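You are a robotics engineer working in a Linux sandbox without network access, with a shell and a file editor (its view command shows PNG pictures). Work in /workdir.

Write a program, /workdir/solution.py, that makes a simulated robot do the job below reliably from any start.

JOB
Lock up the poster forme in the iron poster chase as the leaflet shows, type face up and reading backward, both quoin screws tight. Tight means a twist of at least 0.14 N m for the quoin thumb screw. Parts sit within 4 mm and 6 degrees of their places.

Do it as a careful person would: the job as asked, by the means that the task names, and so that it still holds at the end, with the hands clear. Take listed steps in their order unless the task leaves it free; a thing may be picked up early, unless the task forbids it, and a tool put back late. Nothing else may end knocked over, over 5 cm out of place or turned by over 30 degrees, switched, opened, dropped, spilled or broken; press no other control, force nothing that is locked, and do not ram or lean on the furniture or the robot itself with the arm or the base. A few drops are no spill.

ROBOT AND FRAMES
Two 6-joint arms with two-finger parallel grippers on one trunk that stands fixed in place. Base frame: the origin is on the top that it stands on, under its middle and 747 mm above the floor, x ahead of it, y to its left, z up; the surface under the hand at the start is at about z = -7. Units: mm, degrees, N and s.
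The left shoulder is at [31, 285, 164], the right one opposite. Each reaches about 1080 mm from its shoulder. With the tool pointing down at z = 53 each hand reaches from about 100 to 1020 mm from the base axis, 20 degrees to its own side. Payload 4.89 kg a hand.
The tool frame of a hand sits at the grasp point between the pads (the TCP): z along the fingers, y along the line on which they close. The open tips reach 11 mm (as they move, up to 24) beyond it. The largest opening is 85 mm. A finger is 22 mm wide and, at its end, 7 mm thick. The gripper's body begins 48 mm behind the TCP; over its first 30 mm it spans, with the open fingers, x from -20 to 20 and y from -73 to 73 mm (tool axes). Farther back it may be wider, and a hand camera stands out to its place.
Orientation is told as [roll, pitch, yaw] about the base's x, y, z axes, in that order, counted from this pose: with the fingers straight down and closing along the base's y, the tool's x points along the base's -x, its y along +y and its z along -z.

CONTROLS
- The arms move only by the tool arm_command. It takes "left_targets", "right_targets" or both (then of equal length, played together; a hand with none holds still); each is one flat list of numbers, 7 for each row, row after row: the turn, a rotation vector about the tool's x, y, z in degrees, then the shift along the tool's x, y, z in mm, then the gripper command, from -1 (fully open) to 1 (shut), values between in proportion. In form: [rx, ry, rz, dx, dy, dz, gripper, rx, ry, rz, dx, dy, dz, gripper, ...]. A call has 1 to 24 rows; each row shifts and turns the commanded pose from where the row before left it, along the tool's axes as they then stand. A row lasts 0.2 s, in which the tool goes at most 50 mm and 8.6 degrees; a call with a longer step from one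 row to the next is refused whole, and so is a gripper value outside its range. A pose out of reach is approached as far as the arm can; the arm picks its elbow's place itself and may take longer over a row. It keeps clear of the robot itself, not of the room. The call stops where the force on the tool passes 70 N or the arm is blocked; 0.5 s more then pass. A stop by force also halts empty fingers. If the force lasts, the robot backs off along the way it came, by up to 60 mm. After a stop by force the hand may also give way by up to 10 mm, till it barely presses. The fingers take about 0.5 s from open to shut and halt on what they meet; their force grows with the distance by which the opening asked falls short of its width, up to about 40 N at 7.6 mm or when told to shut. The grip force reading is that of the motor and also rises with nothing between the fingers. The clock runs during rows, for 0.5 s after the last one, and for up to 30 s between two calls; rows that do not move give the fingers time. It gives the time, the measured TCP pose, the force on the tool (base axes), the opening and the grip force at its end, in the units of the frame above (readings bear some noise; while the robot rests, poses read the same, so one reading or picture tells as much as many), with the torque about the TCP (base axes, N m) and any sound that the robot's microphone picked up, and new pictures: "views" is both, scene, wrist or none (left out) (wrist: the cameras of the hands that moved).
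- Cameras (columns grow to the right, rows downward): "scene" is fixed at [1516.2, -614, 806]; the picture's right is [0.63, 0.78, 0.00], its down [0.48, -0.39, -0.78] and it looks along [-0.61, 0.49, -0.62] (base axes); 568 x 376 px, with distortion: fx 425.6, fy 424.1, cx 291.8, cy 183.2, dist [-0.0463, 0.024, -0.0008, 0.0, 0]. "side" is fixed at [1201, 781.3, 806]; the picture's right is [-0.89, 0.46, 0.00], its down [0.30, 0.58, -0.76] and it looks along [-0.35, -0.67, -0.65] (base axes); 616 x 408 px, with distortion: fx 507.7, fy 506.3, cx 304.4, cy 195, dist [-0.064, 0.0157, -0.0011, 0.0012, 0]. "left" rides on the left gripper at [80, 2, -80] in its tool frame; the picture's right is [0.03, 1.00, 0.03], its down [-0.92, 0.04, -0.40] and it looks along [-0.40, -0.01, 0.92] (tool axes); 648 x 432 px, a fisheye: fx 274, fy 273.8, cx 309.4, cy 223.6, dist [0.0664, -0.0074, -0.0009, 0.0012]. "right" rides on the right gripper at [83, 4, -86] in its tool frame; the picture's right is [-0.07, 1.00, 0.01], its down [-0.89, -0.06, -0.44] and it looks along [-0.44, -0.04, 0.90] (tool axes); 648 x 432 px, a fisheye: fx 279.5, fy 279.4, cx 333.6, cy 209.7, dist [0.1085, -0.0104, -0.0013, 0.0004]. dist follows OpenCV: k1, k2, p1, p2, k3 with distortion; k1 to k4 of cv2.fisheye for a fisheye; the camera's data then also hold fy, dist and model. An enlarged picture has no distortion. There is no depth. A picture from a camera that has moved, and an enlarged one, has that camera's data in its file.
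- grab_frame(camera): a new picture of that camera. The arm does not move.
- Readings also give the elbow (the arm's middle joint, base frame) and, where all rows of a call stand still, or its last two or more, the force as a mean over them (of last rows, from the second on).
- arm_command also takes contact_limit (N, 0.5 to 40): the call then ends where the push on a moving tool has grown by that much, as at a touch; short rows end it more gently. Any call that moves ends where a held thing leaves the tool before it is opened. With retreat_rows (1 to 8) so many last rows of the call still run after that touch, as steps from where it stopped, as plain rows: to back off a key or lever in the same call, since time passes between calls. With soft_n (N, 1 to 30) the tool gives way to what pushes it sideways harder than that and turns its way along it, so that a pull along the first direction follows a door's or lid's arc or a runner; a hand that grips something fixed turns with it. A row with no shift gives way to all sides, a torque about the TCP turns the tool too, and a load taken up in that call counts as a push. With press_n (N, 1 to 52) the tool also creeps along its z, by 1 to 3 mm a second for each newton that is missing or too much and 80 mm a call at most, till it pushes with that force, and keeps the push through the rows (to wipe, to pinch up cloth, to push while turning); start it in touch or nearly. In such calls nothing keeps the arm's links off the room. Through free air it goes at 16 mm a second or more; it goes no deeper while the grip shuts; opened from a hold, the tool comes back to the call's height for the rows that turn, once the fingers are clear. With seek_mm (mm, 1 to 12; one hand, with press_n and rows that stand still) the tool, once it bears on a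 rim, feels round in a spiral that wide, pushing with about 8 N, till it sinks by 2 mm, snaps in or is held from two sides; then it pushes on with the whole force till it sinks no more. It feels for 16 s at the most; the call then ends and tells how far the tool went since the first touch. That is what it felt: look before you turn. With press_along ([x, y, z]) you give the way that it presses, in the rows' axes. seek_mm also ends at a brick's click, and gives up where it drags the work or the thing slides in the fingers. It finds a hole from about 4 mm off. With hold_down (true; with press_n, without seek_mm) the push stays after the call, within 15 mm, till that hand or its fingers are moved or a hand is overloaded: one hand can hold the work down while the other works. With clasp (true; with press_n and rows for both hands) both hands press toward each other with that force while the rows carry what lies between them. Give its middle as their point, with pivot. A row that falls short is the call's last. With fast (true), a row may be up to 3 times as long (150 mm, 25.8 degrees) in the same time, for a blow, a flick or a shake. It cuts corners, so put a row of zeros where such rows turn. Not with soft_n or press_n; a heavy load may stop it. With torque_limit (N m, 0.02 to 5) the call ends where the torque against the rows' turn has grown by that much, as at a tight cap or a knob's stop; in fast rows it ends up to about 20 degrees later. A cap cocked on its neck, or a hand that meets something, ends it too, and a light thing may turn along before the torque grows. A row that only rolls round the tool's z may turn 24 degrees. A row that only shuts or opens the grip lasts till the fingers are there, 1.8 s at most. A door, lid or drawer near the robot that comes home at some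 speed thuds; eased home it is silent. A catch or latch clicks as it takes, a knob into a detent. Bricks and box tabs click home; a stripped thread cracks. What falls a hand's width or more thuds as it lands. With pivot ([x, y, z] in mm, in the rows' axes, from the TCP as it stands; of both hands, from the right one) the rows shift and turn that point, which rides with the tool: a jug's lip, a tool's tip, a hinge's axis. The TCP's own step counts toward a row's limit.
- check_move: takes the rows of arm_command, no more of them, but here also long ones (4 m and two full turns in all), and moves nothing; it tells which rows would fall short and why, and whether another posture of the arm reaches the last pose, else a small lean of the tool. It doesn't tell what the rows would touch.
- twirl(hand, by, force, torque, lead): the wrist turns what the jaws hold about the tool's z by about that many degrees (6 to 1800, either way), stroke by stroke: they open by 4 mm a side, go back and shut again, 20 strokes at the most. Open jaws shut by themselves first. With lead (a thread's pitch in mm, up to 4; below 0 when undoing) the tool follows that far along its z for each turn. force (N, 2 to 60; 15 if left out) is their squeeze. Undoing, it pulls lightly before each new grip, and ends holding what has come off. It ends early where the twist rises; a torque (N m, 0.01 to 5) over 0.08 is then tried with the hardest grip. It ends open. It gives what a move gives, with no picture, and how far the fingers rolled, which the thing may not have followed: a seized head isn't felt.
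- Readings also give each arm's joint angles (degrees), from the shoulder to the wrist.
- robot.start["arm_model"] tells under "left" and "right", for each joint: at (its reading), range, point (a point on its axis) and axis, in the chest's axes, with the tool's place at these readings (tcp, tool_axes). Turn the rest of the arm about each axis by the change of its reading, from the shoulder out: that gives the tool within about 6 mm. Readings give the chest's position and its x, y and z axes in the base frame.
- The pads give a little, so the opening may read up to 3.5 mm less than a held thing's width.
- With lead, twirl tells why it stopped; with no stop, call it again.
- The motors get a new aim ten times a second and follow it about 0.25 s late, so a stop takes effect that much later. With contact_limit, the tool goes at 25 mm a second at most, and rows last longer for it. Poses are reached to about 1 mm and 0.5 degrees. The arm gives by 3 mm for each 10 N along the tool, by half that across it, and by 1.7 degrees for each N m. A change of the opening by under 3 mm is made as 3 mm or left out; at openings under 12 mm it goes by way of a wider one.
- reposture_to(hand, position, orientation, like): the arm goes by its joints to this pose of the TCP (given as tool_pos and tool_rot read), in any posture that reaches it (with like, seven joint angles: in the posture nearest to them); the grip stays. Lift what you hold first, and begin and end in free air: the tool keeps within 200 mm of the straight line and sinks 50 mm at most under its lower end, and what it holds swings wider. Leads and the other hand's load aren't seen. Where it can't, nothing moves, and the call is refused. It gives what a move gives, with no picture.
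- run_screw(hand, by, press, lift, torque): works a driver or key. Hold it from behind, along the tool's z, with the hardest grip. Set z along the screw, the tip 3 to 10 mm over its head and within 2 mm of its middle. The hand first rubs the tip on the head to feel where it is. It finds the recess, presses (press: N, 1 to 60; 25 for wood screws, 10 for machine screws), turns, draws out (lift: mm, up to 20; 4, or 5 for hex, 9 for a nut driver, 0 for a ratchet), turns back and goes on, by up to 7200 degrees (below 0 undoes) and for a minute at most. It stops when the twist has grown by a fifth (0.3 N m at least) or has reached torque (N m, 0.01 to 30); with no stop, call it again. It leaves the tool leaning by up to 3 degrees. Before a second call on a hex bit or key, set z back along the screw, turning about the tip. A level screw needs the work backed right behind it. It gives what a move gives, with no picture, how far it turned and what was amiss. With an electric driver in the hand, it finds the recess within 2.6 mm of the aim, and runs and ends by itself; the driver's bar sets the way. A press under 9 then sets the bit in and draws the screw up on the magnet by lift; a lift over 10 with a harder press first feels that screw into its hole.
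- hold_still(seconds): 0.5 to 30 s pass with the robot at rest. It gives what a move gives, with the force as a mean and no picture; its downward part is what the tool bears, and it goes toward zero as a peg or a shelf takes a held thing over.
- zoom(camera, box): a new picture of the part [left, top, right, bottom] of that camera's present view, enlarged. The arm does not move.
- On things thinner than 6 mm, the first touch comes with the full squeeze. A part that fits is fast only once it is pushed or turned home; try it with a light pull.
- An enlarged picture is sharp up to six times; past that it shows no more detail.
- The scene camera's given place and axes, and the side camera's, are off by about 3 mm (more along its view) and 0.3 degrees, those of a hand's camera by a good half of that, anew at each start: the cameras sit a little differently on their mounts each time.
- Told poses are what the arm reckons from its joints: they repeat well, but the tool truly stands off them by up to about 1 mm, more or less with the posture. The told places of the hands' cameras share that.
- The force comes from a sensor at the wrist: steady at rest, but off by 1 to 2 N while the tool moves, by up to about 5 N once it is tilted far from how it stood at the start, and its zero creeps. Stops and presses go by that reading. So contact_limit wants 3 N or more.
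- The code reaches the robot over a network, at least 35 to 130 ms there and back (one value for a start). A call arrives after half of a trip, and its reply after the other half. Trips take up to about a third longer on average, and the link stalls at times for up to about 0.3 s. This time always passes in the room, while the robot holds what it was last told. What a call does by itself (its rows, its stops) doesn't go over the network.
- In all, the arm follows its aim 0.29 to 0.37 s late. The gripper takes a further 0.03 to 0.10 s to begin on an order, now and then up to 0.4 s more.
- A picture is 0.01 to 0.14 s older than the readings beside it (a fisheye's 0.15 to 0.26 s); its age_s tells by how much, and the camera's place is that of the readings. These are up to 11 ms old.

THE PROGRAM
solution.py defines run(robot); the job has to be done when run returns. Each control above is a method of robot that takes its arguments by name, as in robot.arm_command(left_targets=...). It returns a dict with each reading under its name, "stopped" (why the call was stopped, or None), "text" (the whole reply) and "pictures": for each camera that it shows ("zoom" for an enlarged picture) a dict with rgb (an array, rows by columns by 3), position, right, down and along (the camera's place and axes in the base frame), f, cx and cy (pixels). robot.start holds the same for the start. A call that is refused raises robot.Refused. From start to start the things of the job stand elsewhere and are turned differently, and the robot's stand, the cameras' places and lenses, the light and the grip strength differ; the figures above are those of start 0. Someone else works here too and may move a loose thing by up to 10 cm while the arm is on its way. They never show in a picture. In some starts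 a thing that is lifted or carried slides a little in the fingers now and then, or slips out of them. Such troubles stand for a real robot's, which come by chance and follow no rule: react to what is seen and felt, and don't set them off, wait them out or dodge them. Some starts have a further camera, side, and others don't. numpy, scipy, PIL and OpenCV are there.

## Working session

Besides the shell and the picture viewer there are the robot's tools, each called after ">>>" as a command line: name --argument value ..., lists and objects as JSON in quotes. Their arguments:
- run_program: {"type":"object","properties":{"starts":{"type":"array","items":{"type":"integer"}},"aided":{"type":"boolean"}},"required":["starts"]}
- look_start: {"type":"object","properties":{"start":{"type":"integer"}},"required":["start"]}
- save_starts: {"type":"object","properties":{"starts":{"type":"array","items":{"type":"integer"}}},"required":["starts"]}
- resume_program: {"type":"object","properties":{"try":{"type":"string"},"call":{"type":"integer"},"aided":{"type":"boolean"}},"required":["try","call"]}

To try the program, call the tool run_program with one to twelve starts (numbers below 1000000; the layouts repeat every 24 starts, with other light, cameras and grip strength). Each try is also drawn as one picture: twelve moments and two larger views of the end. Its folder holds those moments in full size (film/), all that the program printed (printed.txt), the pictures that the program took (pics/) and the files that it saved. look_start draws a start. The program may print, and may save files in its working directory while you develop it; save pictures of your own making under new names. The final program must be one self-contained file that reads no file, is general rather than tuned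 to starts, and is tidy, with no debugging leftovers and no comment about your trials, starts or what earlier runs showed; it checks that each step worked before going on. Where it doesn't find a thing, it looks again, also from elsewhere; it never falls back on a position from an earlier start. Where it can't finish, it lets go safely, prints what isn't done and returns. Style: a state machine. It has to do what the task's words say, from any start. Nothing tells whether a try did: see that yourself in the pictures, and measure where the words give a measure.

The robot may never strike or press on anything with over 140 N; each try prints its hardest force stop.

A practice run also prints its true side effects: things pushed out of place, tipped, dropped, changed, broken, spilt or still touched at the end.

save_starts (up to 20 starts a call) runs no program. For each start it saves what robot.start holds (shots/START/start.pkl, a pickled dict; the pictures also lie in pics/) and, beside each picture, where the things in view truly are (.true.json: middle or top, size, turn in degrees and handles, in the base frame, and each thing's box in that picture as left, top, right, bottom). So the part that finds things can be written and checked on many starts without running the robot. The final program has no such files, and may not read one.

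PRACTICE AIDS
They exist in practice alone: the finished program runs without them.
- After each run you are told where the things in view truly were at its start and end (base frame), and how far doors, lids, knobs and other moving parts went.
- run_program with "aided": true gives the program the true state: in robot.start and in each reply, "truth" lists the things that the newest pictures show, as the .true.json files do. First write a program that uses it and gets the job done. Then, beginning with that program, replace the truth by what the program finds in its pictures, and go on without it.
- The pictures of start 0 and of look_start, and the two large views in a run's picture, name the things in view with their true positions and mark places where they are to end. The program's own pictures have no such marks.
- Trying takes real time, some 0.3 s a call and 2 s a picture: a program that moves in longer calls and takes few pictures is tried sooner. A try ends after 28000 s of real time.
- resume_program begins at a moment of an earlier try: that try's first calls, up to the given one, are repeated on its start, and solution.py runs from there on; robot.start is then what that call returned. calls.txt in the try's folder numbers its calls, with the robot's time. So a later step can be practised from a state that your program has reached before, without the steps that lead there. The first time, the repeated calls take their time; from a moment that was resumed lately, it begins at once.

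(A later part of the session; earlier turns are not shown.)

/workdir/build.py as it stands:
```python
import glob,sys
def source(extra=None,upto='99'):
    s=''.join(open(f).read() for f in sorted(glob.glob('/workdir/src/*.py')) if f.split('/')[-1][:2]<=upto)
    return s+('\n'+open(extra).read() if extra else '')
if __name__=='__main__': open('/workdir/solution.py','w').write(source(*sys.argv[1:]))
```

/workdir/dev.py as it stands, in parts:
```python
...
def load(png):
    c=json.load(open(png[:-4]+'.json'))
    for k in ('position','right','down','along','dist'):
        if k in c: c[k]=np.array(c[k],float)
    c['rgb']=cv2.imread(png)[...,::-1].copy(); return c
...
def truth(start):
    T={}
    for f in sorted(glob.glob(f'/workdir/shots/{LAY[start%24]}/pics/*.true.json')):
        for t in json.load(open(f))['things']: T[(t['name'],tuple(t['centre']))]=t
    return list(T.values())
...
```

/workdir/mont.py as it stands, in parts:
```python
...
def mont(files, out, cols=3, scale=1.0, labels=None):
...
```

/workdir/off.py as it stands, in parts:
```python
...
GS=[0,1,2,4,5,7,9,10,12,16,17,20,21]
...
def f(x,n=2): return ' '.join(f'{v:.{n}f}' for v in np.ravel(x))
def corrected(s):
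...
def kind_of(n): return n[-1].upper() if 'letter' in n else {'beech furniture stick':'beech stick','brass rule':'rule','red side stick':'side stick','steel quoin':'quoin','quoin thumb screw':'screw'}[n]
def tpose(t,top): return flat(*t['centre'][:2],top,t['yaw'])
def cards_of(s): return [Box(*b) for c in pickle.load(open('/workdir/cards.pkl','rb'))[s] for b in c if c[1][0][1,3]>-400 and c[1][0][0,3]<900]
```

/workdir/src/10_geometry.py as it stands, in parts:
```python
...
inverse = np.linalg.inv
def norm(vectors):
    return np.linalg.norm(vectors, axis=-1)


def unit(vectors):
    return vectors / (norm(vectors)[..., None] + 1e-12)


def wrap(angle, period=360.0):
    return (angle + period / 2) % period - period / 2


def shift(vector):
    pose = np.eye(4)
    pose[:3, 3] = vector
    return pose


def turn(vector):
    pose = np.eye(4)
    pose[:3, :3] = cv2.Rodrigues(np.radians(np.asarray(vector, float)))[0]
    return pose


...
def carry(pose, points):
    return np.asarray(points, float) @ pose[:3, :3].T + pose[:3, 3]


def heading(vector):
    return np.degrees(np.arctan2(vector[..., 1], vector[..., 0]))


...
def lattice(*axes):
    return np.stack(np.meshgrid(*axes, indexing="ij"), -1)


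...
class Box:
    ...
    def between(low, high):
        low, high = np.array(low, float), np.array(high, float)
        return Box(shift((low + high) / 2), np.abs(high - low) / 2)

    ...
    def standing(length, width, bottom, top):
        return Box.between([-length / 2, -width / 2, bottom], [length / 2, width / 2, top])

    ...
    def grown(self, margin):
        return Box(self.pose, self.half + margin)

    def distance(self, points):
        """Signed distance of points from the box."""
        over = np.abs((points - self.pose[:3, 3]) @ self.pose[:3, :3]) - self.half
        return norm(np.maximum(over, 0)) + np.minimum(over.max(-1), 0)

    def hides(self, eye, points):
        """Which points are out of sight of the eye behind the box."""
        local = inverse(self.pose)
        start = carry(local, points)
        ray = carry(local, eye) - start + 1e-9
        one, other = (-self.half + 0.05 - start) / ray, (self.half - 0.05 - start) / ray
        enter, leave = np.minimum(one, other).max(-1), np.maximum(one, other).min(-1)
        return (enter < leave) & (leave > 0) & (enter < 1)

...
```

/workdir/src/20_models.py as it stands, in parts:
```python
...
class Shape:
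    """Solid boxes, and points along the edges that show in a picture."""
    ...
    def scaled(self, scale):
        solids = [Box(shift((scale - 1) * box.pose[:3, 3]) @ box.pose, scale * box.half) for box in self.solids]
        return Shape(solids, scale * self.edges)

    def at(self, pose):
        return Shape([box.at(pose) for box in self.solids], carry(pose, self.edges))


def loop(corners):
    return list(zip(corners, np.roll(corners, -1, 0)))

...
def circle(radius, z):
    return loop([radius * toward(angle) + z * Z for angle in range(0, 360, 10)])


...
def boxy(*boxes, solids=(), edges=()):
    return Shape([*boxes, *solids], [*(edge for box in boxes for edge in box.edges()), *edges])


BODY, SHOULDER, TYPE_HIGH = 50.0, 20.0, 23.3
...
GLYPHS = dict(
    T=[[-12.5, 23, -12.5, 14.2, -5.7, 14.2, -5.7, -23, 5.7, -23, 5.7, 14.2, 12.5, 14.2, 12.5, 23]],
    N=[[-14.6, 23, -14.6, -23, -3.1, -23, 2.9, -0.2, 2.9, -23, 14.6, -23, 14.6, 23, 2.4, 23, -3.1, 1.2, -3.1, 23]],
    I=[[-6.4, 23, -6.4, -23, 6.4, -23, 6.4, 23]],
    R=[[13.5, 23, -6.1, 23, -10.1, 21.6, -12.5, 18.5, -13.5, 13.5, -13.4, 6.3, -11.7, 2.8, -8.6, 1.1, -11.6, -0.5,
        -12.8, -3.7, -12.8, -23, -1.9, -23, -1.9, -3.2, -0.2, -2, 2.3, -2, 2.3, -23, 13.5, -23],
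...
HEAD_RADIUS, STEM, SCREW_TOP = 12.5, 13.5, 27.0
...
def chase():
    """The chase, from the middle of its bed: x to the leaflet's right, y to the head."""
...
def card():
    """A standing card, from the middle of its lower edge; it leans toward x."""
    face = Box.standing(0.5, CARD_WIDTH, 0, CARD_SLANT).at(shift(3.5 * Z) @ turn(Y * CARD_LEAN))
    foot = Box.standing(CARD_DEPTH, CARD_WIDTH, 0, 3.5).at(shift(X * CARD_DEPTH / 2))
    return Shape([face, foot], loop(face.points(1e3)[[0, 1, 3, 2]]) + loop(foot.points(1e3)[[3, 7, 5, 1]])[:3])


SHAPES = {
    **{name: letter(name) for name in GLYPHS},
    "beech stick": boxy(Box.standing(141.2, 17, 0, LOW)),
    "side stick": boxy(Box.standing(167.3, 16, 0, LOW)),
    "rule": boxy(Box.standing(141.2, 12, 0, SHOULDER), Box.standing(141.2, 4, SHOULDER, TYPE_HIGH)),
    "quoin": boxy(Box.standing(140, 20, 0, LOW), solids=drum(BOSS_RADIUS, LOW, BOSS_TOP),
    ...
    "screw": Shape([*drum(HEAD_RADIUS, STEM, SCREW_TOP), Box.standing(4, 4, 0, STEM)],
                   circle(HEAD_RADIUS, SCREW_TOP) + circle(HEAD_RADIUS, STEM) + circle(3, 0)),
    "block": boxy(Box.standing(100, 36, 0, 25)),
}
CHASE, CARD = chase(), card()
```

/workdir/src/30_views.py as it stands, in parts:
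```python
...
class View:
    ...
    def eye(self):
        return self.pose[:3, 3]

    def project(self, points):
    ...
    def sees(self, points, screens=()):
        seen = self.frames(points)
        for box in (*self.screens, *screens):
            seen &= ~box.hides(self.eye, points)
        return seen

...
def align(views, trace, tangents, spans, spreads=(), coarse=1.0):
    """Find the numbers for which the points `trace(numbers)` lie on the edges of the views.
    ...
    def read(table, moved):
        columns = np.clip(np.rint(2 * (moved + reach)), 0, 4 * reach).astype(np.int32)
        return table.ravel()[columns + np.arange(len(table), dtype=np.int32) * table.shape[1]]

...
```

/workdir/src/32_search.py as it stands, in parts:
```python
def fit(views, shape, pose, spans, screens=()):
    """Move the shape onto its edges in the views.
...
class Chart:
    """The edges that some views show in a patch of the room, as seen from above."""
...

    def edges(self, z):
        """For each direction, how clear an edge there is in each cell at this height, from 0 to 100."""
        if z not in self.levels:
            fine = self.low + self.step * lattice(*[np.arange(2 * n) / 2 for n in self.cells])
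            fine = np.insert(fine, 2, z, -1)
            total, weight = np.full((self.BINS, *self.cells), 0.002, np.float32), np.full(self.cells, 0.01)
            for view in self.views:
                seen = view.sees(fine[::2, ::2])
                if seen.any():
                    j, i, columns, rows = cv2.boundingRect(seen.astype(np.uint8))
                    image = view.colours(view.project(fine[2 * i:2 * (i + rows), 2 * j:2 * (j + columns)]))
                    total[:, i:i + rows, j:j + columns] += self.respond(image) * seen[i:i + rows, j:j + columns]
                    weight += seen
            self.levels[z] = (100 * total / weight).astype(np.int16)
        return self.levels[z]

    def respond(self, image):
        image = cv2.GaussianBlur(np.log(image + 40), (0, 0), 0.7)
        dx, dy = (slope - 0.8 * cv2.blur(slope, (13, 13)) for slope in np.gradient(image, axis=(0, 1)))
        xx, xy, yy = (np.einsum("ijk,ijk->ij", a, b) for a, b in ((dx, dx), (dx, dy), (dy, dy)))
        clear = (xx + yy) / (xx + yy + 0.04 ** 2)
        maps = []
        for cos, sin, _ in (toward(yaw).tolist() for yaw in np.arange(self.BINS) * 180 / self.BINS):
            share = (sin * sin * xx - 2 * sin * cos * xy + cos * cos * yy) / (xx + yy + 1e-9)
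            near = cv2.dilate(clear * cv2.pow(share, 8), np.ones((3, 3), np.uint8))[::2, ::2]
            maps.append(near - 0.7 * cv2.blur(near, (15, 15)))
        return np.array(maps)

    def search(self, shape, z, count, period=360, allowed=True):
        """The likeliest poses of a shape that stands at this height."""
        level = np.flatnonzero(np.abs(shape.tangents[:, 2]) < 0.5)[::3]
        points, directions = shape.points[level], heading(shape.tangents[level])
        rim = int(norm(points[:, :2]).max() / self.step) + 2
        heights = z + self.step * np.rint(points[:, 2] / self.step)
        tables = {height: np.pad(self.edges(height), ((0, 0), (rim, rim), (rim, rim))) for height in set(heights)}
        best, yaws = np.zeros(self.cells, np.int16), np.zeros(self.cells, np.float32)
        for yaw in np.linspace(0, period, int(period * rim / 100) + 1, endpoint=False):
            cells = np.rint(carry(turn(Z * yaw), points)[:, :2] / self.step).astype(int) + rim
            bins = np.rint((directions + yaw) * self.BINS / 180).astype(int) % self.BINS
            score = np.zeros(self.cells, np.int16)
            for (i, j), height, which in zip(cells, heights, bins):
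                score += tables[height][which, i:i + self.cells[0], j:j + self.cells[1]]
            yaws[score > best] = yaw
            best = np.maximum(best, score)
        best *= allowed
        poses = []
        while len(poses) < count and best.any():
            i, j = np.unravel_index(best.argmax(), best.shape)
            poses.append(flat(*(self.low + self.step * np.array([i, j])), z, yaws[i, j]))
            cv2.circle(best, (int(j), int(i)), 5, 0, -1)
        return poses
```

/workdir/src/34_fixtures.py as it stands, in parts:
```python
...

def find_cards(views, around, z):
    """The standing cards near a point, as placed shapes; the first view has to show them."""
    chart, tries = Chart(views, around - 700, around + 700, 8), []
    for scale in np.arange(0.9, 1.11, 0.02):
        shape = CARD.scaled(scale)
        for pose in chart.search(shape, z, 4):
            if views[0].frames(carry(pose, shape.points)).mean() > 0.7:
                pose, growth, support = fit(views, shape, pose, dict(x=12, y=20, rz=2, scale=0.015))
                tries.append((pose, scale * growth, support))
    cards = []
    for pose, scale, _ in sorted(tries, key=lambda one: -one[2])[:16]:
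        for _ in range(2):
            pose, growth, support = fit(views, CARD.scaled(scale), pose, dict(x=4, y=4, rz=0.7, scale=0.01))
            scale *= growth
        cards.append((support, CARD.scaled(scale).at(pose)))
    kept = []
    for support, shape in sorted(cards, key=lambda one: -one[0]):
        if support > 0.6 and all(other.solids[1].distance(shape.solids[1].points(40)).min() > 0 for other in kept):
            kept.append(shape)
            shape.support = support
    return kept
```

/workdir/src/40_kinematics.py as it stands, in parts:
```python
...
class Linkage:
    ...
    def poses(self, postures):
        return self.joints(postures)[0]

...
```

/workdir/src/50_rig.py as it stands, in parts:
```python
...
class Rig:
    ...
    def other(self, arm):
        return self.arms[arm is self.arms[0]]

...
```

View /workdir/v/a.png

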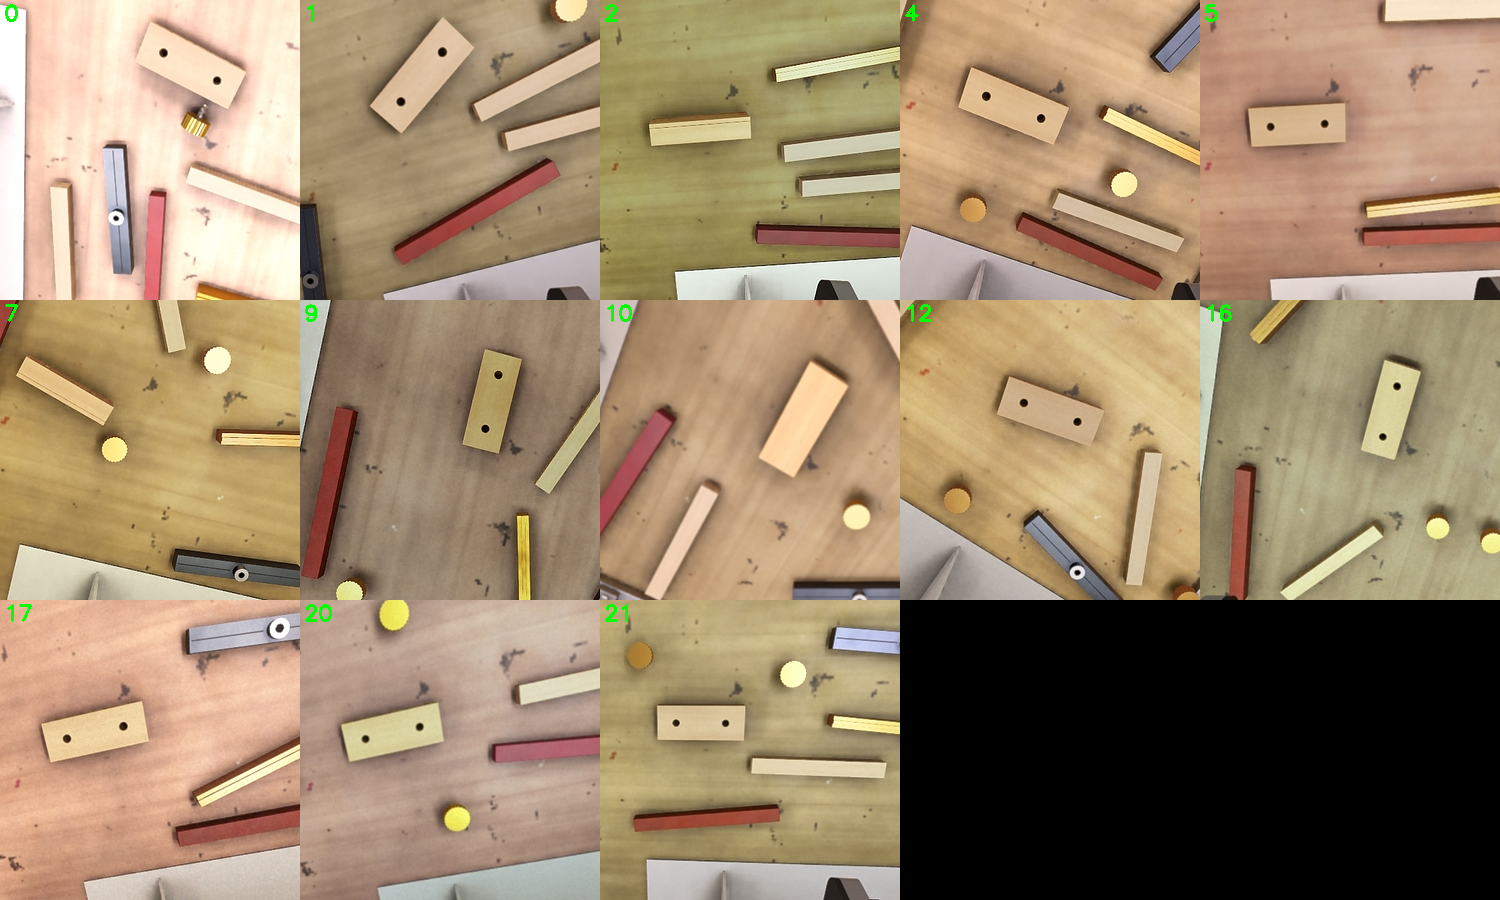

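```bash
cd /workdir && python - <<'EOF'
p='/workdir/src/20_models.py'; s=open(p).read()
s=s.replace("""                   circle(HEAD_RADIUS, SCREW_TOP) + circle(HEAD_RADIUS, STEM) + circle(3, 0)),
    "block": boxy(Box.standing(100, 36, 0, 25)),""","""                   circle(HEAD_RADIUS, SCREW_TOP) + circle(HEAD_RADIUS, STEM) + circle(3, 0)
                   + [([x, 0, STEM], [x, 0, SCREW_TOP]) for x in (-HEAD_RADIUS, HEAD_RADIUS)]
                   + [([x, 0, 0], [x, 0, STEM]) for x in (-3, 3)]),
    "block": boxy(Box.standing(100, 40, 0, 22)),""")
s=s.replace("CHASE, CARD = chase(), card()\n","""CHASE, CARD = chase(), card()

# The turns that lay a thing on each face on which it can rest, upright first
FACES = {
    **{name: [0 * X, 90 * Y, -90 * Y, 180 * Y, 90 * X, -90 * X] for name in GLYPHS},
    "beech stick": [0 * X], "side stick": [0 * X], "rule": [0 * X, 90 * X], "quoin": [0 * X, 90 * X],
    "screw": [0 * X, 90 * X, 180 * X], "block": [0 * X, 90 * X],
}
# The least and the most redness and yellowness of each material
TINTS = {
    "black ink": [(-0.2, -0.2), (0.22, 0.2)], "red ink": [(0.25, -0.2), (2, 0.3)], "wood": [(-0.1, 0.12), (0.5, 1)],
    "beech stick": [(-0.08, 0.03), (0.2, 0.28)], "side stick": [(0.3, -0.2), (2, 0.3)],
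    "rule": [(-0.05, 0.2), (0.5, 2)], "quoin": [(-0.4, -0.4), (0.1, 0.06)],
    "screw": [(-0.05, 0.12), (0.6, 2)], "block": [(-0.08, 0.05), (0.3, 0.5)],
}
""")
open(p,'w').write(s)
p='/workdir/src/32_search.py'; s=open(p).read()
s=s.replace("[:, 2]) < 0.5)","[:, 2]) < 0.75)")
open(p,'w').write(s)
p='/workdir/src/34_fixtures.py'; s=open(p).read()
a=s.index("def find_cards")
s=s[:a]+'''def find_cards(views, chase_pose, z):
    """The standing cards behind the chase's head, as placed shapes."""
    region = Box.between([-520, 110, -100], [520, 460, 100]).at(chase_pose)
    corners = region.grown(240).points(1e4)
    chart, tries = Chart(views, corners.min(0), corners.max(0), 8), []
    for scale in np.arange(0.9, 1.11, 0.02):
        shape = CARD.scaled(scale)
        for pose in chart.search(shape, z, 4, allowed=region.distance(chart.points(z)) < 0):
            pose, growth, support = fit(views, shape, pose, dict(x=10, y=16, rz=1.5, scale=0.012))
            tries.append((pose, scale * growth, support))
    fitted = []
    for pose, scale, _ in sorted(tries, key=lambda one: -one[2])[:14]:
        for _ in range(2):
            pose, growth, support = fit(views, CARD.scaled(scale), pose, dict(x=4, y=4, rz=0.7, scale=0.01))
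            scale *= growth
        fitted.append((support, CARD.scaled(scale).at(pose)))
    cards = []
    for support, shape in sorted(fitted, key=lambda one: -one[0]):
        if support > 0.55 and not any(shape.solids[1].meets(other.solids[1].grown([-15, -15, 0])) for other in cards):
            cards.append(shape)
    return cards


'''
open(p,'w').write(s)
p='/workdir/src/32_search.py'; s=open(p).read()
s=s.replace('''    def edges(self, z):
''','''    def points(self, z, split=1):
        grid = lattice(*[np.arange(split * count) / split for count in self.cells])
        return np.insert(self.low + self.step * grid, 2, z, -1)

    def edges(self, z):
''').replace('''            fine = self.low + self.step * lattice(*[np.arange(2 * n) / 2 for n in self.cells])
            fine = np.insert(fine, 2, z, -1)
''','''            fine = self.points(z, 2)
''')
open(p,'w').write(s)
p='/workdir/src/10_geometry.py'; s=open(p).read()
s=s.replace('''    def hides(self''','''    def meets(self, other):
        if other.distance(self.pose[:3, 3]) > norm(self.half):
            return False
        return bool(other.distance(self.points(5)).min() < 0)

    def hides(self''')
open(p,'w').write(s)
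EOF
cat > src/36_parts.py <<'EOF'
# ----------------------------------------------------------------------------
# Finding the loose parts
# ----------------------------------------------------------------------------
BELIEVABLE = 0.55


@dataclass(eq=False)
class Part:
    kind: str
    shape: Shape
    pose: np.ndarray = None

    @property
    def hull(self):
        return self.shape.hull.at(self.pose)

    @property
    def middle(self):
        return self.hull.pose[:3, 3]

    def rests(self):
        """Its poses when it lies on each of its faces, over the origin."""
        rests = []
        for face in FACES[self.kind]:
            corners = carry(turn(face), self.shape.hull.points(1e3))
            rests.append(shift([*-corners.mean(0)[:2], -corners[:, 2].min()]) @ turn(face))
        return rests


def inked(part, points):
    """Which points of a letter, in its own frame, lie on its printing face."""
    scale = part.shape.size[1] / BODY
    outlines = [scale * np.reshape(flat_list, (-1, 2)) for flat_list in GLYPHS[part.kind]]
    return np.array([sum(cv2.pointPolygonTest(np.float32(outline), (x, y), False) > 0 for outline in outlines) == 1
                     for x, y, _ in points.tolist()])


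def colour_doubt(views, part, pose):
    """How badly the colours on top of a part at this pose suit it; 0 if they suit it well."""
    face_up = part.kind in GLYPHS and pose[2, 2] > 0.8
    box = part.shape.hull if face_up else part.shape.solids[0]
    points = box.grown(np.where(np.abs(pose[2, :3]) > 0.7, 0, -1.5)).points(2.5)
    points = points[points @ np.rint(pose[2, :3]) > (points @ np.rint(pose[2, :3])).max() - 0.1]
    ink, placed, doubts = inked(part, points) if face_up else None, carry(pose, points), []
    for view in views:
        seen = view.sees(placed)
        if seen.mean() > 0.6:
            colours = view.colours(view.project(placed[seen]))
            tints = -np.diff(colours, axis=1) / (colours.mean(1, keepdims=True) + 20)
            material, doubt = part.kind if part.kind in TINTS else "wood", 0.0
            if face_up:
                material = "red ink" if part.kind in "SALE" else "black ink"
                likeness = -unit(tints[:, 1] - tints[:, 1].mean()) @ unit(ink[seen] - ink[seen].mean())
                tints, doubt = tints[ink[seen]], 0.5 * max(0, 0.75 - likeness) * (part.kind != "I")
            tint = np.median(tints, 0)
            doubts.append(doubt + 2 * np.abs(tint - np.clip(tint, *TINTS[material])).sum())
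    return min(doubts, default=0.2)


def weigh(views, part, rest, stand, play=3.0, screens=()):
    """Fit a part that rests near a level pose; returns its score and its pose."""
    shape = part.shape.at(rest)
    swing = np.degrees(play / norm(shape.hull.half[:2]))
    for share in (1, 0.3):
        stand, _, support = fit(views, shape, stand, dict(x=share * play, y=share * play, rz=share * swing), screens)
    return support - colour_doubt(views, part, stand @ rest), stand @ rest


def sightings(chart, part, z, count, toppled, allowed=True):
    """Scored poses at which the part may lie, the best first."""
    found = []
    for rest in part.rests()[:None if toppled else 1]:
        for stand in chart.search(part.shape.at(rest), z, count, allowed=allowed):
            for spin in (0, 180) if part.kind in GLYPHS or rest[2, 2] < 0.5 else (0,):
                score, pose = weigh(chart.views, part, rest, stand @ turn(Z * spin), 2 * chart.step)
                found.append((score - 0.06 * (rest[2, 2] < 0.5), pose))
    return sorted(found, key=lambda one: -one[0])


EOF
cat > t.py <<'EOF'
from off import *
ims=[]; ALL={}
for s in GS:
    t0=time.time(); G,T,k,top=corrected(s); V=G['survey']; CB=cards_of(s)
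    for v in V: v.screens+=CB
    c=Box.between([-640,-380,0],[640,260,0]).at(T).points(1e4); ch=Chart(V,c.min(0),c.max(0),2)
    ok=np.all([b.distance(ch.points(top+2))>3 for b in CB+[CHASE.scaled(k).solids[-1].at(T)]],0)
    parts=[Part(n,SHAPES[n].scaled(k)) for n in [*SHAPES,'beech stick','quoin','screw']]
    C=sorted([(sc,p.kind,P) for p in parts[:-3] for sc,P in sightings(ch,p,top,3 if p.kind in GLYPHS else 6,p.kind in('screw','block'),ok)],key=lambda c:-c[0])
    got=[]; spare=[]
    for sc,n,P in C:
        h=SHAPES[n].scaled(k).hull.at(P).grown(-3)
        if any(h.meets(p.hull) for p in parts if p.pose is not None): continue
        p=next((p for p in parts if p.kind==n and p.pose is None),None)
        if p and sc>0.45: p.pose=P; got.append((sc,n))
        else: spare.append((sc,n))
    bad=[]
    for t in truth(s):
        n=kind_of(t['name']); per=360 if n in 'TRPELAS' else 180
        if not any(p.kind==n and p.pose is not None and norm(p.pose[:2,3]-t['centre'][:2])<3 and p.pose[2,2]>.9 and (n=='screw' or abs(wrap(heading(p.pose[:,0])-t['yaw'],per))<3) for p in parts): bad.append(n)
    print(s,f(time.time()-t0,0),len(got),'bad',bad,'low',[(round(float(a),2),b) for a,b in got[-2:]],'spare',[(round(float(a),2),b) for a,b in spare[:2]],[(p.kind,round(p.pose[2,2])) for p in parts if p.pose is not None and p.pose[2,2]<.9])
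    ALL[s]=[(p.kind,p.pose) for p in parts]
pickle.dump(ALL,open('parts.pkl','wb'))
EOF
python t.py
```

```text
0 25 16 bad ['beech stick', 'beech stick'] low [(0.73, 'R'), (0.62, 'block')] spare [(0.38, 'rule'), (0.38, 'block')] [('screw', 0)]
1 21 18 bad [] low [(0.74, 'beech stick'), (0.51, 'block')] spare [(0.27, 'rule'), (0.11, 'rule')] []
2 23 15 bad ['L', 'rule', 'side stick'] low [(0.72, 'beech stick'), (0.46, 'block')] spare [(0.62, 'beech stick'), (0.62, 'beech stick')] [('block', 0)]
4 22 16 bad ['L', 'rule'] low [(0.72, 'beech stick'), (0.54, 'block')] spare [(0.56, 'screw'), (0.51, 'screw')] []
5 19 14 bad ['I', 'beech stick', 'rule', 'side stick'] low [(0.75, 'L'), (0.58, 'block')] spare [(0.24, 'screw'), (0.19, 'screw')] []
7 28 16 bad ['rule'] low [(0.77, 'R'), (0.67, 'screw')] spare [(0.4, 'block'), (0.37, 'block')] []
9 21 16 bad ['rule', 'side stick'] low [(0.7, 'P'), (0.67, 'block')] spare [(0.64, 'screw'), (0.53, 'block')] []
10 23 18 bad [] low [(0.68, 'rule'), (0.56, 'block')] spare [(0.25, 'rule'), (0.23, 'rule')] []
12 21 16 bad ['beech stick', 'rule'] low [(0.72, 'beech stick'), (0.58, 'block')] spare [(0.34, 'rule'), (0.32, 'rule')] []
16 19 15 bad ['N', 'beech stick', 'rule'] low [(0.79, 'beech stick'), (0.55, 'block')] spare [(0.37, 'beech stick'), (0.37, 'block')] []
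17 21 16 bad ['beech stick', 'side stick'] low [(0.62, 'quoin'), (0.54, 'block')] spare [(0.4, 'block'), (0.35, 'rule')] [('screw', 0)]
20 23 16 bad ['beech stick', 'rule'] low [(0.6, 'I'), (0.55, 'block')] spare [(0.39, 'block'), (0.37, 'block')] []
21 22 16 bad ['L', 'rule'] low [(0.68, 'beech stick'), (0.59, 'block')] spare [(0.52, 'block'), (0.51, 'block')] []
```

```bash
cd /workdir && python - <<'EOF'
p='/workdir/src/32_search.py'; s=open(p).read()
s=s.replace("heights = z + self.step * np.rint(points[:, 2] / self.step)","heights = z + 4 * np.rint(points[:, 2] / 4)")
s=s.replace("""            cv2.circle(best, (int(j), int(i)), 5, 0, -1)
""","""            taken = carry(poses[-1], np.clip(shape.hull.points(1e3), [-70, -15, 0], [70, 15, 0]))[:, :2]
            cv2.fillConvexPoly(best, cv2.convexHull(np.int32((taken - self.low) / self.step)[:, ::-1]), 0)
            cv2.circle(best, (int(j), int(i)), 4, 0, -1)
""")
open(p,'w').write(s)
EOF
cat >> src/36_parts.py <<'EOF'
def identify(chart, parts, z, taken, toppled):
    """Give poses to as many of the parts as the chart shows outside the boxes that are taken."""
    taken = list(taken)
    for _ in range(4):
        missing = {part.kind: part for part in parts if part.pose is None}
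        allowed = chart.outside(taken)
        offers = [(score, kind, pose) for kind, part in missing.items()
                  for score, pose in sightings(chart, part, z, 4, kind in toppled, allowed) if score > BELIEVABLE]
        before = len(taken)
        for _, kind, pose in sorted(offers, key=lambda offer: -offer[0]):
            part = next((part for part in parts if part.kind == kind and part.pose is None), None)
            if part and not any(part.shape.hull.grown(-4).at(pose).meets(box) for box in taken):
                part.pose = pose
                taken.append(part.hull)
        if len(taken) == before:
            break


EOF
python - <<'EOF'
p='/workdir/src/32_search.py'; s=open(p).read()
s=s.replace('''    def edges(self, z):
''','''    def blank(self, table, corners):
        cells = np.int32(np.rint((corners[:, :2] - self.low) / self.step))
        cv2.fillConvexPoly(table, cv2.convexHull(cells[:, ::-1]), 0)

    def outside(self, boxes):
        free = np.ones(self.cells, np.uint8)
        for box in boxes:
            self.blank(free, box.points(1e4))
        return free

    def edges(self, z):
''').replace('''            taken = carry(poses[-1], np.clip(shape.hull.points(1e3), [-70, -15, 0], [70, 15, 0]))[:, :2]
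            cv2.fillConvexPoly(best, cv2.convexHull(np.int32((taken - self.low) / self.step)[:, ::-1]), 0)
''','''            self.blank(best, carry(poses[-1], np.clip(shape.hull.points(1e4), [-70, -15, 0], [70, 15, 0])))
''')
open(p,'w').write(s)
EOF
cat > t_survey.py <<'EOF'
from off import *
from multiprocessing import Pool
cv2.setNumThreads(1)
def one(s):
    t0=time.time(); G,T,k,top=corrected(s); V=G['survey']; CB=cards_of(s)
    for v in V: v.screens+=CB
    c=Box.between([-640,-380,0],[640,260,0]).at(T).points(1e4); ch=Chart(V,c.min(0),c.max(0),2)
    parts=[Part(n,SHAPES[n].scaled(k)) for n in [*SHAPES,'beech stick','quoin','screw']]
    identify(ch,parts,top,CB[1::2]+[CHASE.scaled(k).solids[-1].at(T)],('screw','block'))
    bad=[]
    for t in truth(s):
        n=kind_of(t['name']); per=360 if n in 'TRPELAS' else 180
        if not any(p.kind==n and p.pose is not None and norm(p.pose[:2,3]-t['centre'][:2])<3 and p.pose[2,2]>.9 and (n=='screw' or abs(wrap(heading(p.pose[:,0])-t['yaw'],per))<3) for p in parts): bad.append(n)
    b=[p for p in parts if p.kind=='block'][0]; ex=''
    if b.pose is not None:
        sh=b.shape; M=[v.sees(carry(b.pose,sh.points),[b.hull]) for v in V]
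        q,sup=align(V,lambda q:[carry(shift([q[0],q[1],0])@b.pose,(sh.points[m]-Z*11)*(1+q[2:])+Z*11) for m in M],[sh.tangents[m]@b.pose[:3,:3].T for m in M],[3,3,.08],[.05,.05],3); ex=f((1+q[2:])*[100,40,22]*k,1)+' '+f([k,sup.mean()])
    print(s,f(time.time()-t0,0),'missing',[p.kind for p in parts if p.pose is None],'bad',bad,[(p.kind,round(p.pose[2,2])) for p in parts if p.pose is not None and p.pose[2,2]<.9],ex)
    return [(p.kind,p.pose) for p in parts]
with Pool(2) as P: pickle.dump(dict(zip(GS,P.map(one,GS,1))),open('parts.pkl','wb'))
EOF
OMP_NUM_THREADS=1 python t_survey.py
```

```text
1 20 missing ['block'] bad [] [] 
2 22 missing ['rule', 'block'] bad ['beech stick', 'rule'] [] 
7 20 missing ['rule', 'block'] bad ['rule'] [] 
10 17 missing [] bad [] [] 97.4 38.4 22.7 1.06 0.81
16 16 missing ['N', 'rule', 'block'] bad ['N', 'rule'] [] 
20 18 missing ['block'] bad ['I'] [] 
0 21 missing [] bad [] [('screw', 0)] 96.6 40.4 22.5 1.03 0.72
4 20 missing ['rule', 'block'] bad ['rule'] [] 
5 14 missing ['rule'] bad ['rule'] [] 91.3 34.0 19.9 0.96 0.80
9 16 missing ['rule'] bad ['rule'] [] 86.6 33.1 20.2 0.92 0.88
12 17 missing ['rule', 'screw'] bad ['rule'] [] 97.8 36.7 22.3 1.03 0.75
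17 15 missing ['block'] bad [] [('screw', 0)] 
21 16 missing ['rule'] bad ['rule'] [] 93.5 39.5 20.2 0.92 0.63
```

```bash
cd /workdir && sed -i 's/Box.standing(100, 40, 0, 22)/Box.standing(94, 36, 0, 21.5)/' src/20_models.py && cat > t.py <<'EOF'
from off import *
ims=[]
for s,n in ((2,'rule'),(5,'rule'),(9,'rule'),(20,'I'),(2,'beech stick'),(12,'screw')):
    G,T,k,top=corrected(s); V=G['survey']
    for v in V: v.screens+=cards_of(s)
    for t in truth(s):
        if kind_of(t['name'])!=n: continue
        P=tpose(t,top); p=Part(n,SHAPES[n].scaled(k)); ch=Chart(V,P[:3,3]-130,P[:3,3]+130,2)
        print(s,n,'true',f(weigh(V,p,np.eye(4),P,4)[0]),end=' ')
        for st in ch.search(p.shape,top,2,allowed=norm(ch.points(top)-P[:3,3])<40):
            sc,Q=weigh(V,p,np.eye(4),st,4); print('|',f((inverse(P)@st)[:2,3],1),f(heading((inverse(P)@st)[:,0]),0),'->',f(sc),f((inverse(P)@Q)[:2,3],1),f(heading((inverse(P)@Q)[:,0]),0),end=' ')
        print()
EOF
python t.py
```

```text
2 rule true 0.63 | -0.1 4.0 179 -> 0.63 1.0 1.0 180 | 0.1 -6.0 179 -> 0.56 1.0 -3.3 180 
5 rule true 0.71 | -16.7 24.9 -5 -> 0.35 -15.5 20.3 -4 | -0.3 -6.0 179 -> 0.56 -0.5 -4.7 -180 
9 rule true 0.70 | -1.9 0.7 1 -> 0.71 0.4 0.8 1 | 4.4 -5.7 177 -> 0.63 0.6 -1.1 176 
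20 I true 0.59 | -0.0 0.0 -179 -> 0.60 -0.8 0.1 -178 | -0.0 -17.0 -179 -> 0.39 -1.0 -9.2 -175 
2 beech stick true 0.72 | 0.1 -2.0 -179 -> 0.73 -0.8 -0.3 -180 | 7.7 -23.5 178 -> 0.30 12.7 -24.7 178 
2 beech stick true 0.91 | 15.9 -36.5 -179 -> 0.72 18.2 -41.1 -178 | -2.6 5.8 0 -> 0.91 0.4 0.5 0 
12 screw true 0.84 | 0.1 2.0 -156 -> 0.85 0.1 0.6 -153 | 25.2 16.3 -156 -> 0.31 23.1 14.9 -164 
```

```bash
cd /workdir && python - <<'EOF'
p='/workdir/src/20_models.py'; s=open(p).read()
s=s.replace('''carry(pose, self.edges))
''','''carry(pose, self.edges))

    def upper_half(self):
        return Shape(self.solids, self.edges[self.edges[..., 2].min(1) > self.hull.pose[2, 3] - 1])
''')
open(p,'w').write(s)
p='/workdir/src/36_parts.py'; s=open(p).read()
s=s.replace("chart.search(part.shape.at(rest), z","chart.search(part.shape.at(rest).upper_half(), z").replace("2 * chart.step)","3 * chart.step)")
s=s.replace("for share in (1, 0.3):","for share in (1, 0.35):")
open(p,'w').write(s)
EOF
sed -i 's/\[100,40,22\]\*k/[94,36,21.5]/' t_survey.py; OMP_NUM_THREADS=1 python t_survey.py
```

```text
1 15 missing ['rule'] bad ['rule'] [] 92.2 35.5 20.6 1.05 0.88
2 18 missing ['rule'] bad ['rule'] [('block', 0)] 91.1 35.6 20.1 1.03 0.87
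7 15 missing ['rule', 'block'] bad ['rule'] [] 
10 15 missing ['rule'] bad ['rule'] [] 91.8 36.1 21.2 1.06 0.88
16 12 missing ['N', 'rule'] bad ['N', 'rule'] [] 91.7 36.0 21.1 0.95 0.91
20 15 missing ['rule'] bad ['I', 'rule'] [] 95.3 35.5 20.3 0.97 0.86
0 17 missing ['rule'] bad ['rule'] [('screw', 0)] 91.8 38.9 21.3 1.03 0.82
4 15 missing ['rule'] bad ['rule'] [] 95.3 35.3 20.5 1.05 0.88
5 12 missing ['rule'] bad ['rule'] [] 95.2 35.4 20.5 0.96 0.89
9 13 missing ['rule'] bad ['rule'] [] 93.8 35.8 21.5 0.92 0.95
12 14 missing ['rule', 'screw'] bad ['rule'] [] 95.1 35.7 21.3 1.03 0.85
17 14 missing ['rule'] bad ['rule'] [('screw', 0)] 94.2 35.3 20.6 1.06 0.91
21 13 missing ['rule'] bad ['rule'] [] 94.8 36.0 21.6 0.92 0.91
```

```bash
cd /workdir && python - <<'EOF'
p='/workdir/src/32_search.py'; s=open(p).read()
s=s.replace('''        dx, dy = (slope - 0.8 * cv2.blur(slope, (13, 13)) for slope in np.gradient(image, axis=(0, 1)))
''','''        dx, dy = np.gradient(image, axis=(0, 1))
''').replace('''        clear = (xx + yy) / (xx + yy + 0.04 ** 2)
''','''        sharp = cv2.morphologyEx(np.sqrt(xx + yy), cv2.MORPH_TOPHAT, np.ones((7, 7), np.uint8))
        peak = cv2.dilate(sharp, np.ones((3, 3), np.uint8))
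        clear = sharp * peak / (peak ** 2 + 0.03 ** 2)
''')
open(p,'w').write(s)
EOF
OMP_NUM_THREADS=1 python t_survey.py
```

```text
0 16 missing [] bad [] [('screw', 0)] 91.9 39.0 21.3 1.03 0.82
4 15 missing ['rule'] bad ['rule'] [] 95.3 35.3 20.4 1.05 0.88
7 15 missing ['rule', 'block'] bad ['rule'] [] 
10 17 missing [] bad [] [] 91.8 36.1 21.2 1.06 0.88
16 12 missing ['N', 'rule'] bad ['N', 'rule'] [] 91.7 36.0 21.1 0.95 0.91
20 14 missing [] bad ['I'] [] 95.3 35.5 20.3 0.97 0.86
1 14 missing [] bad [] [] 92.2 35.5 20.6 1.05 0.88
2 16 missing ['rule'] bad ['rule'] [('block', 0)] 91.1 35.6 20.1 1.03 0.87
5 11 missing [] bad [] [] 95.2 35.4 20.5 0.96 0.89
9 13 missing ['rule'] bad ['rule'] [] 93.8 35.8 21.5 0.92 0.95
12 14 missing ['screw'] bad ['rule'] [] 95.1 35.7 21.3 1.03 0.85
17 14 missing [] bad [] [('screw', 0)] 94.2 35.3 20.6 1.06 0.91
21 15 missing ['rule'] bad ['rule'] [] 94.8 36.0 21.6 0.92 0.91
```

```bash
cd /workdir && cat > t.py <<'EOF'
from off import *
ims=[]; A=pickle.load(open('parts.pkl','rb'))
for s,n in ((9,'rule'),(21,'rule'),(12,'rule'),(20,'I')):
    G,T,k,top=corrected(s); V=G['survey']
    for v in V: v.screens+=cards_of(s)
    t=[t for t in truth(s) if kind_of(t['name'])==n][0]; P=tpose(t,top); p=Part(n,SHAPES[n].scaled(k))
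    c=Box.between([-640,-380,0],[640,260,0]).at(T).points(1e4); ch=Chart(V,c.min(0),c.max(0),2)
    ok=ch.outside(cards_of(s)[1::2]+[CHASE.scaled(k).solids[-1].at(T)]+[SHAPES[m].scaled(k).hull.at(Q) for m,Q in A[s] if Q is not None and m!=n])
    print(s,[f((inverse(P)@Q)[:2,3],0)+' '+f(heading((inverse(P)@Q)[:,0]),0)+' '+f(sc) for sc,Q in sightings(ch,p,top,8,False,ok)])
    ch=Chart(V,P[:3,3]-90,P[:3,3]+90,2); E=ch.edges(top+20); b=int(round((t['yaw']+(90 if n=='I' else 0))/15))%12
    v=[v for v in V if v.sees(P[None,:3,3]+20*Z)[0]][0]
    ims.append(cv2.resize(v.colours(v.project(ch.points(top+20,4)))[...,::-1].astype('u1'),(360,360))); ims.append(cv2.resize(np.dstack([np.clip(E[b]*2+60,0,255).astype('u1')]*3),(360,360),interpolation=0))
mont(ims,'v/a.png',4)
EOF
python t.py
```

```text
9 ['-561 389 165 0.47', '146 -49 -36 0.46', '-497 371 -15 0.41', '-338 327 164 0.26', '-417 349 165 0.26', '-276 310 165 0.25', '193 178 165 0.04', '98 165 165 -0.34']
21 ['-1 -4 179 0.60', '-195 -176 -172 0.37', '164 153 -175 0.37', '163 99 11 0.33', '74 39 -176 0.33', '95 151 -179 0.28', '-437 117 -175 0.24', '-567 106 -175 0.23']
12 ['4 4 0 0.60', '311 20 -94 0.35', '274 173 146 0.35', '-133 485 -34 0.30', '20 380 146 0.16', '-45 425 146 0.15', '358 69 -48 0.01', '-269 448 -162 -0.13']
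20 ['1 0 177 0.62', '1 0 -3 0.61', '-71 21 -60 0.43', '-71 21 120 0.42', '679 669 41 0.34', '692 -20 -50 0.33', '679 669 -139 0.33', '692 -20 130 0.32', '564 -126 -50 0.25', '-13 -343 -141 0.25', '501 -179 -50 0.25', '563 -126 130 0.25', '-13 -343 39 0.25', '495 -184 130 0.25', '374 297 -140 0.21', '374 296 41 0.20']
```

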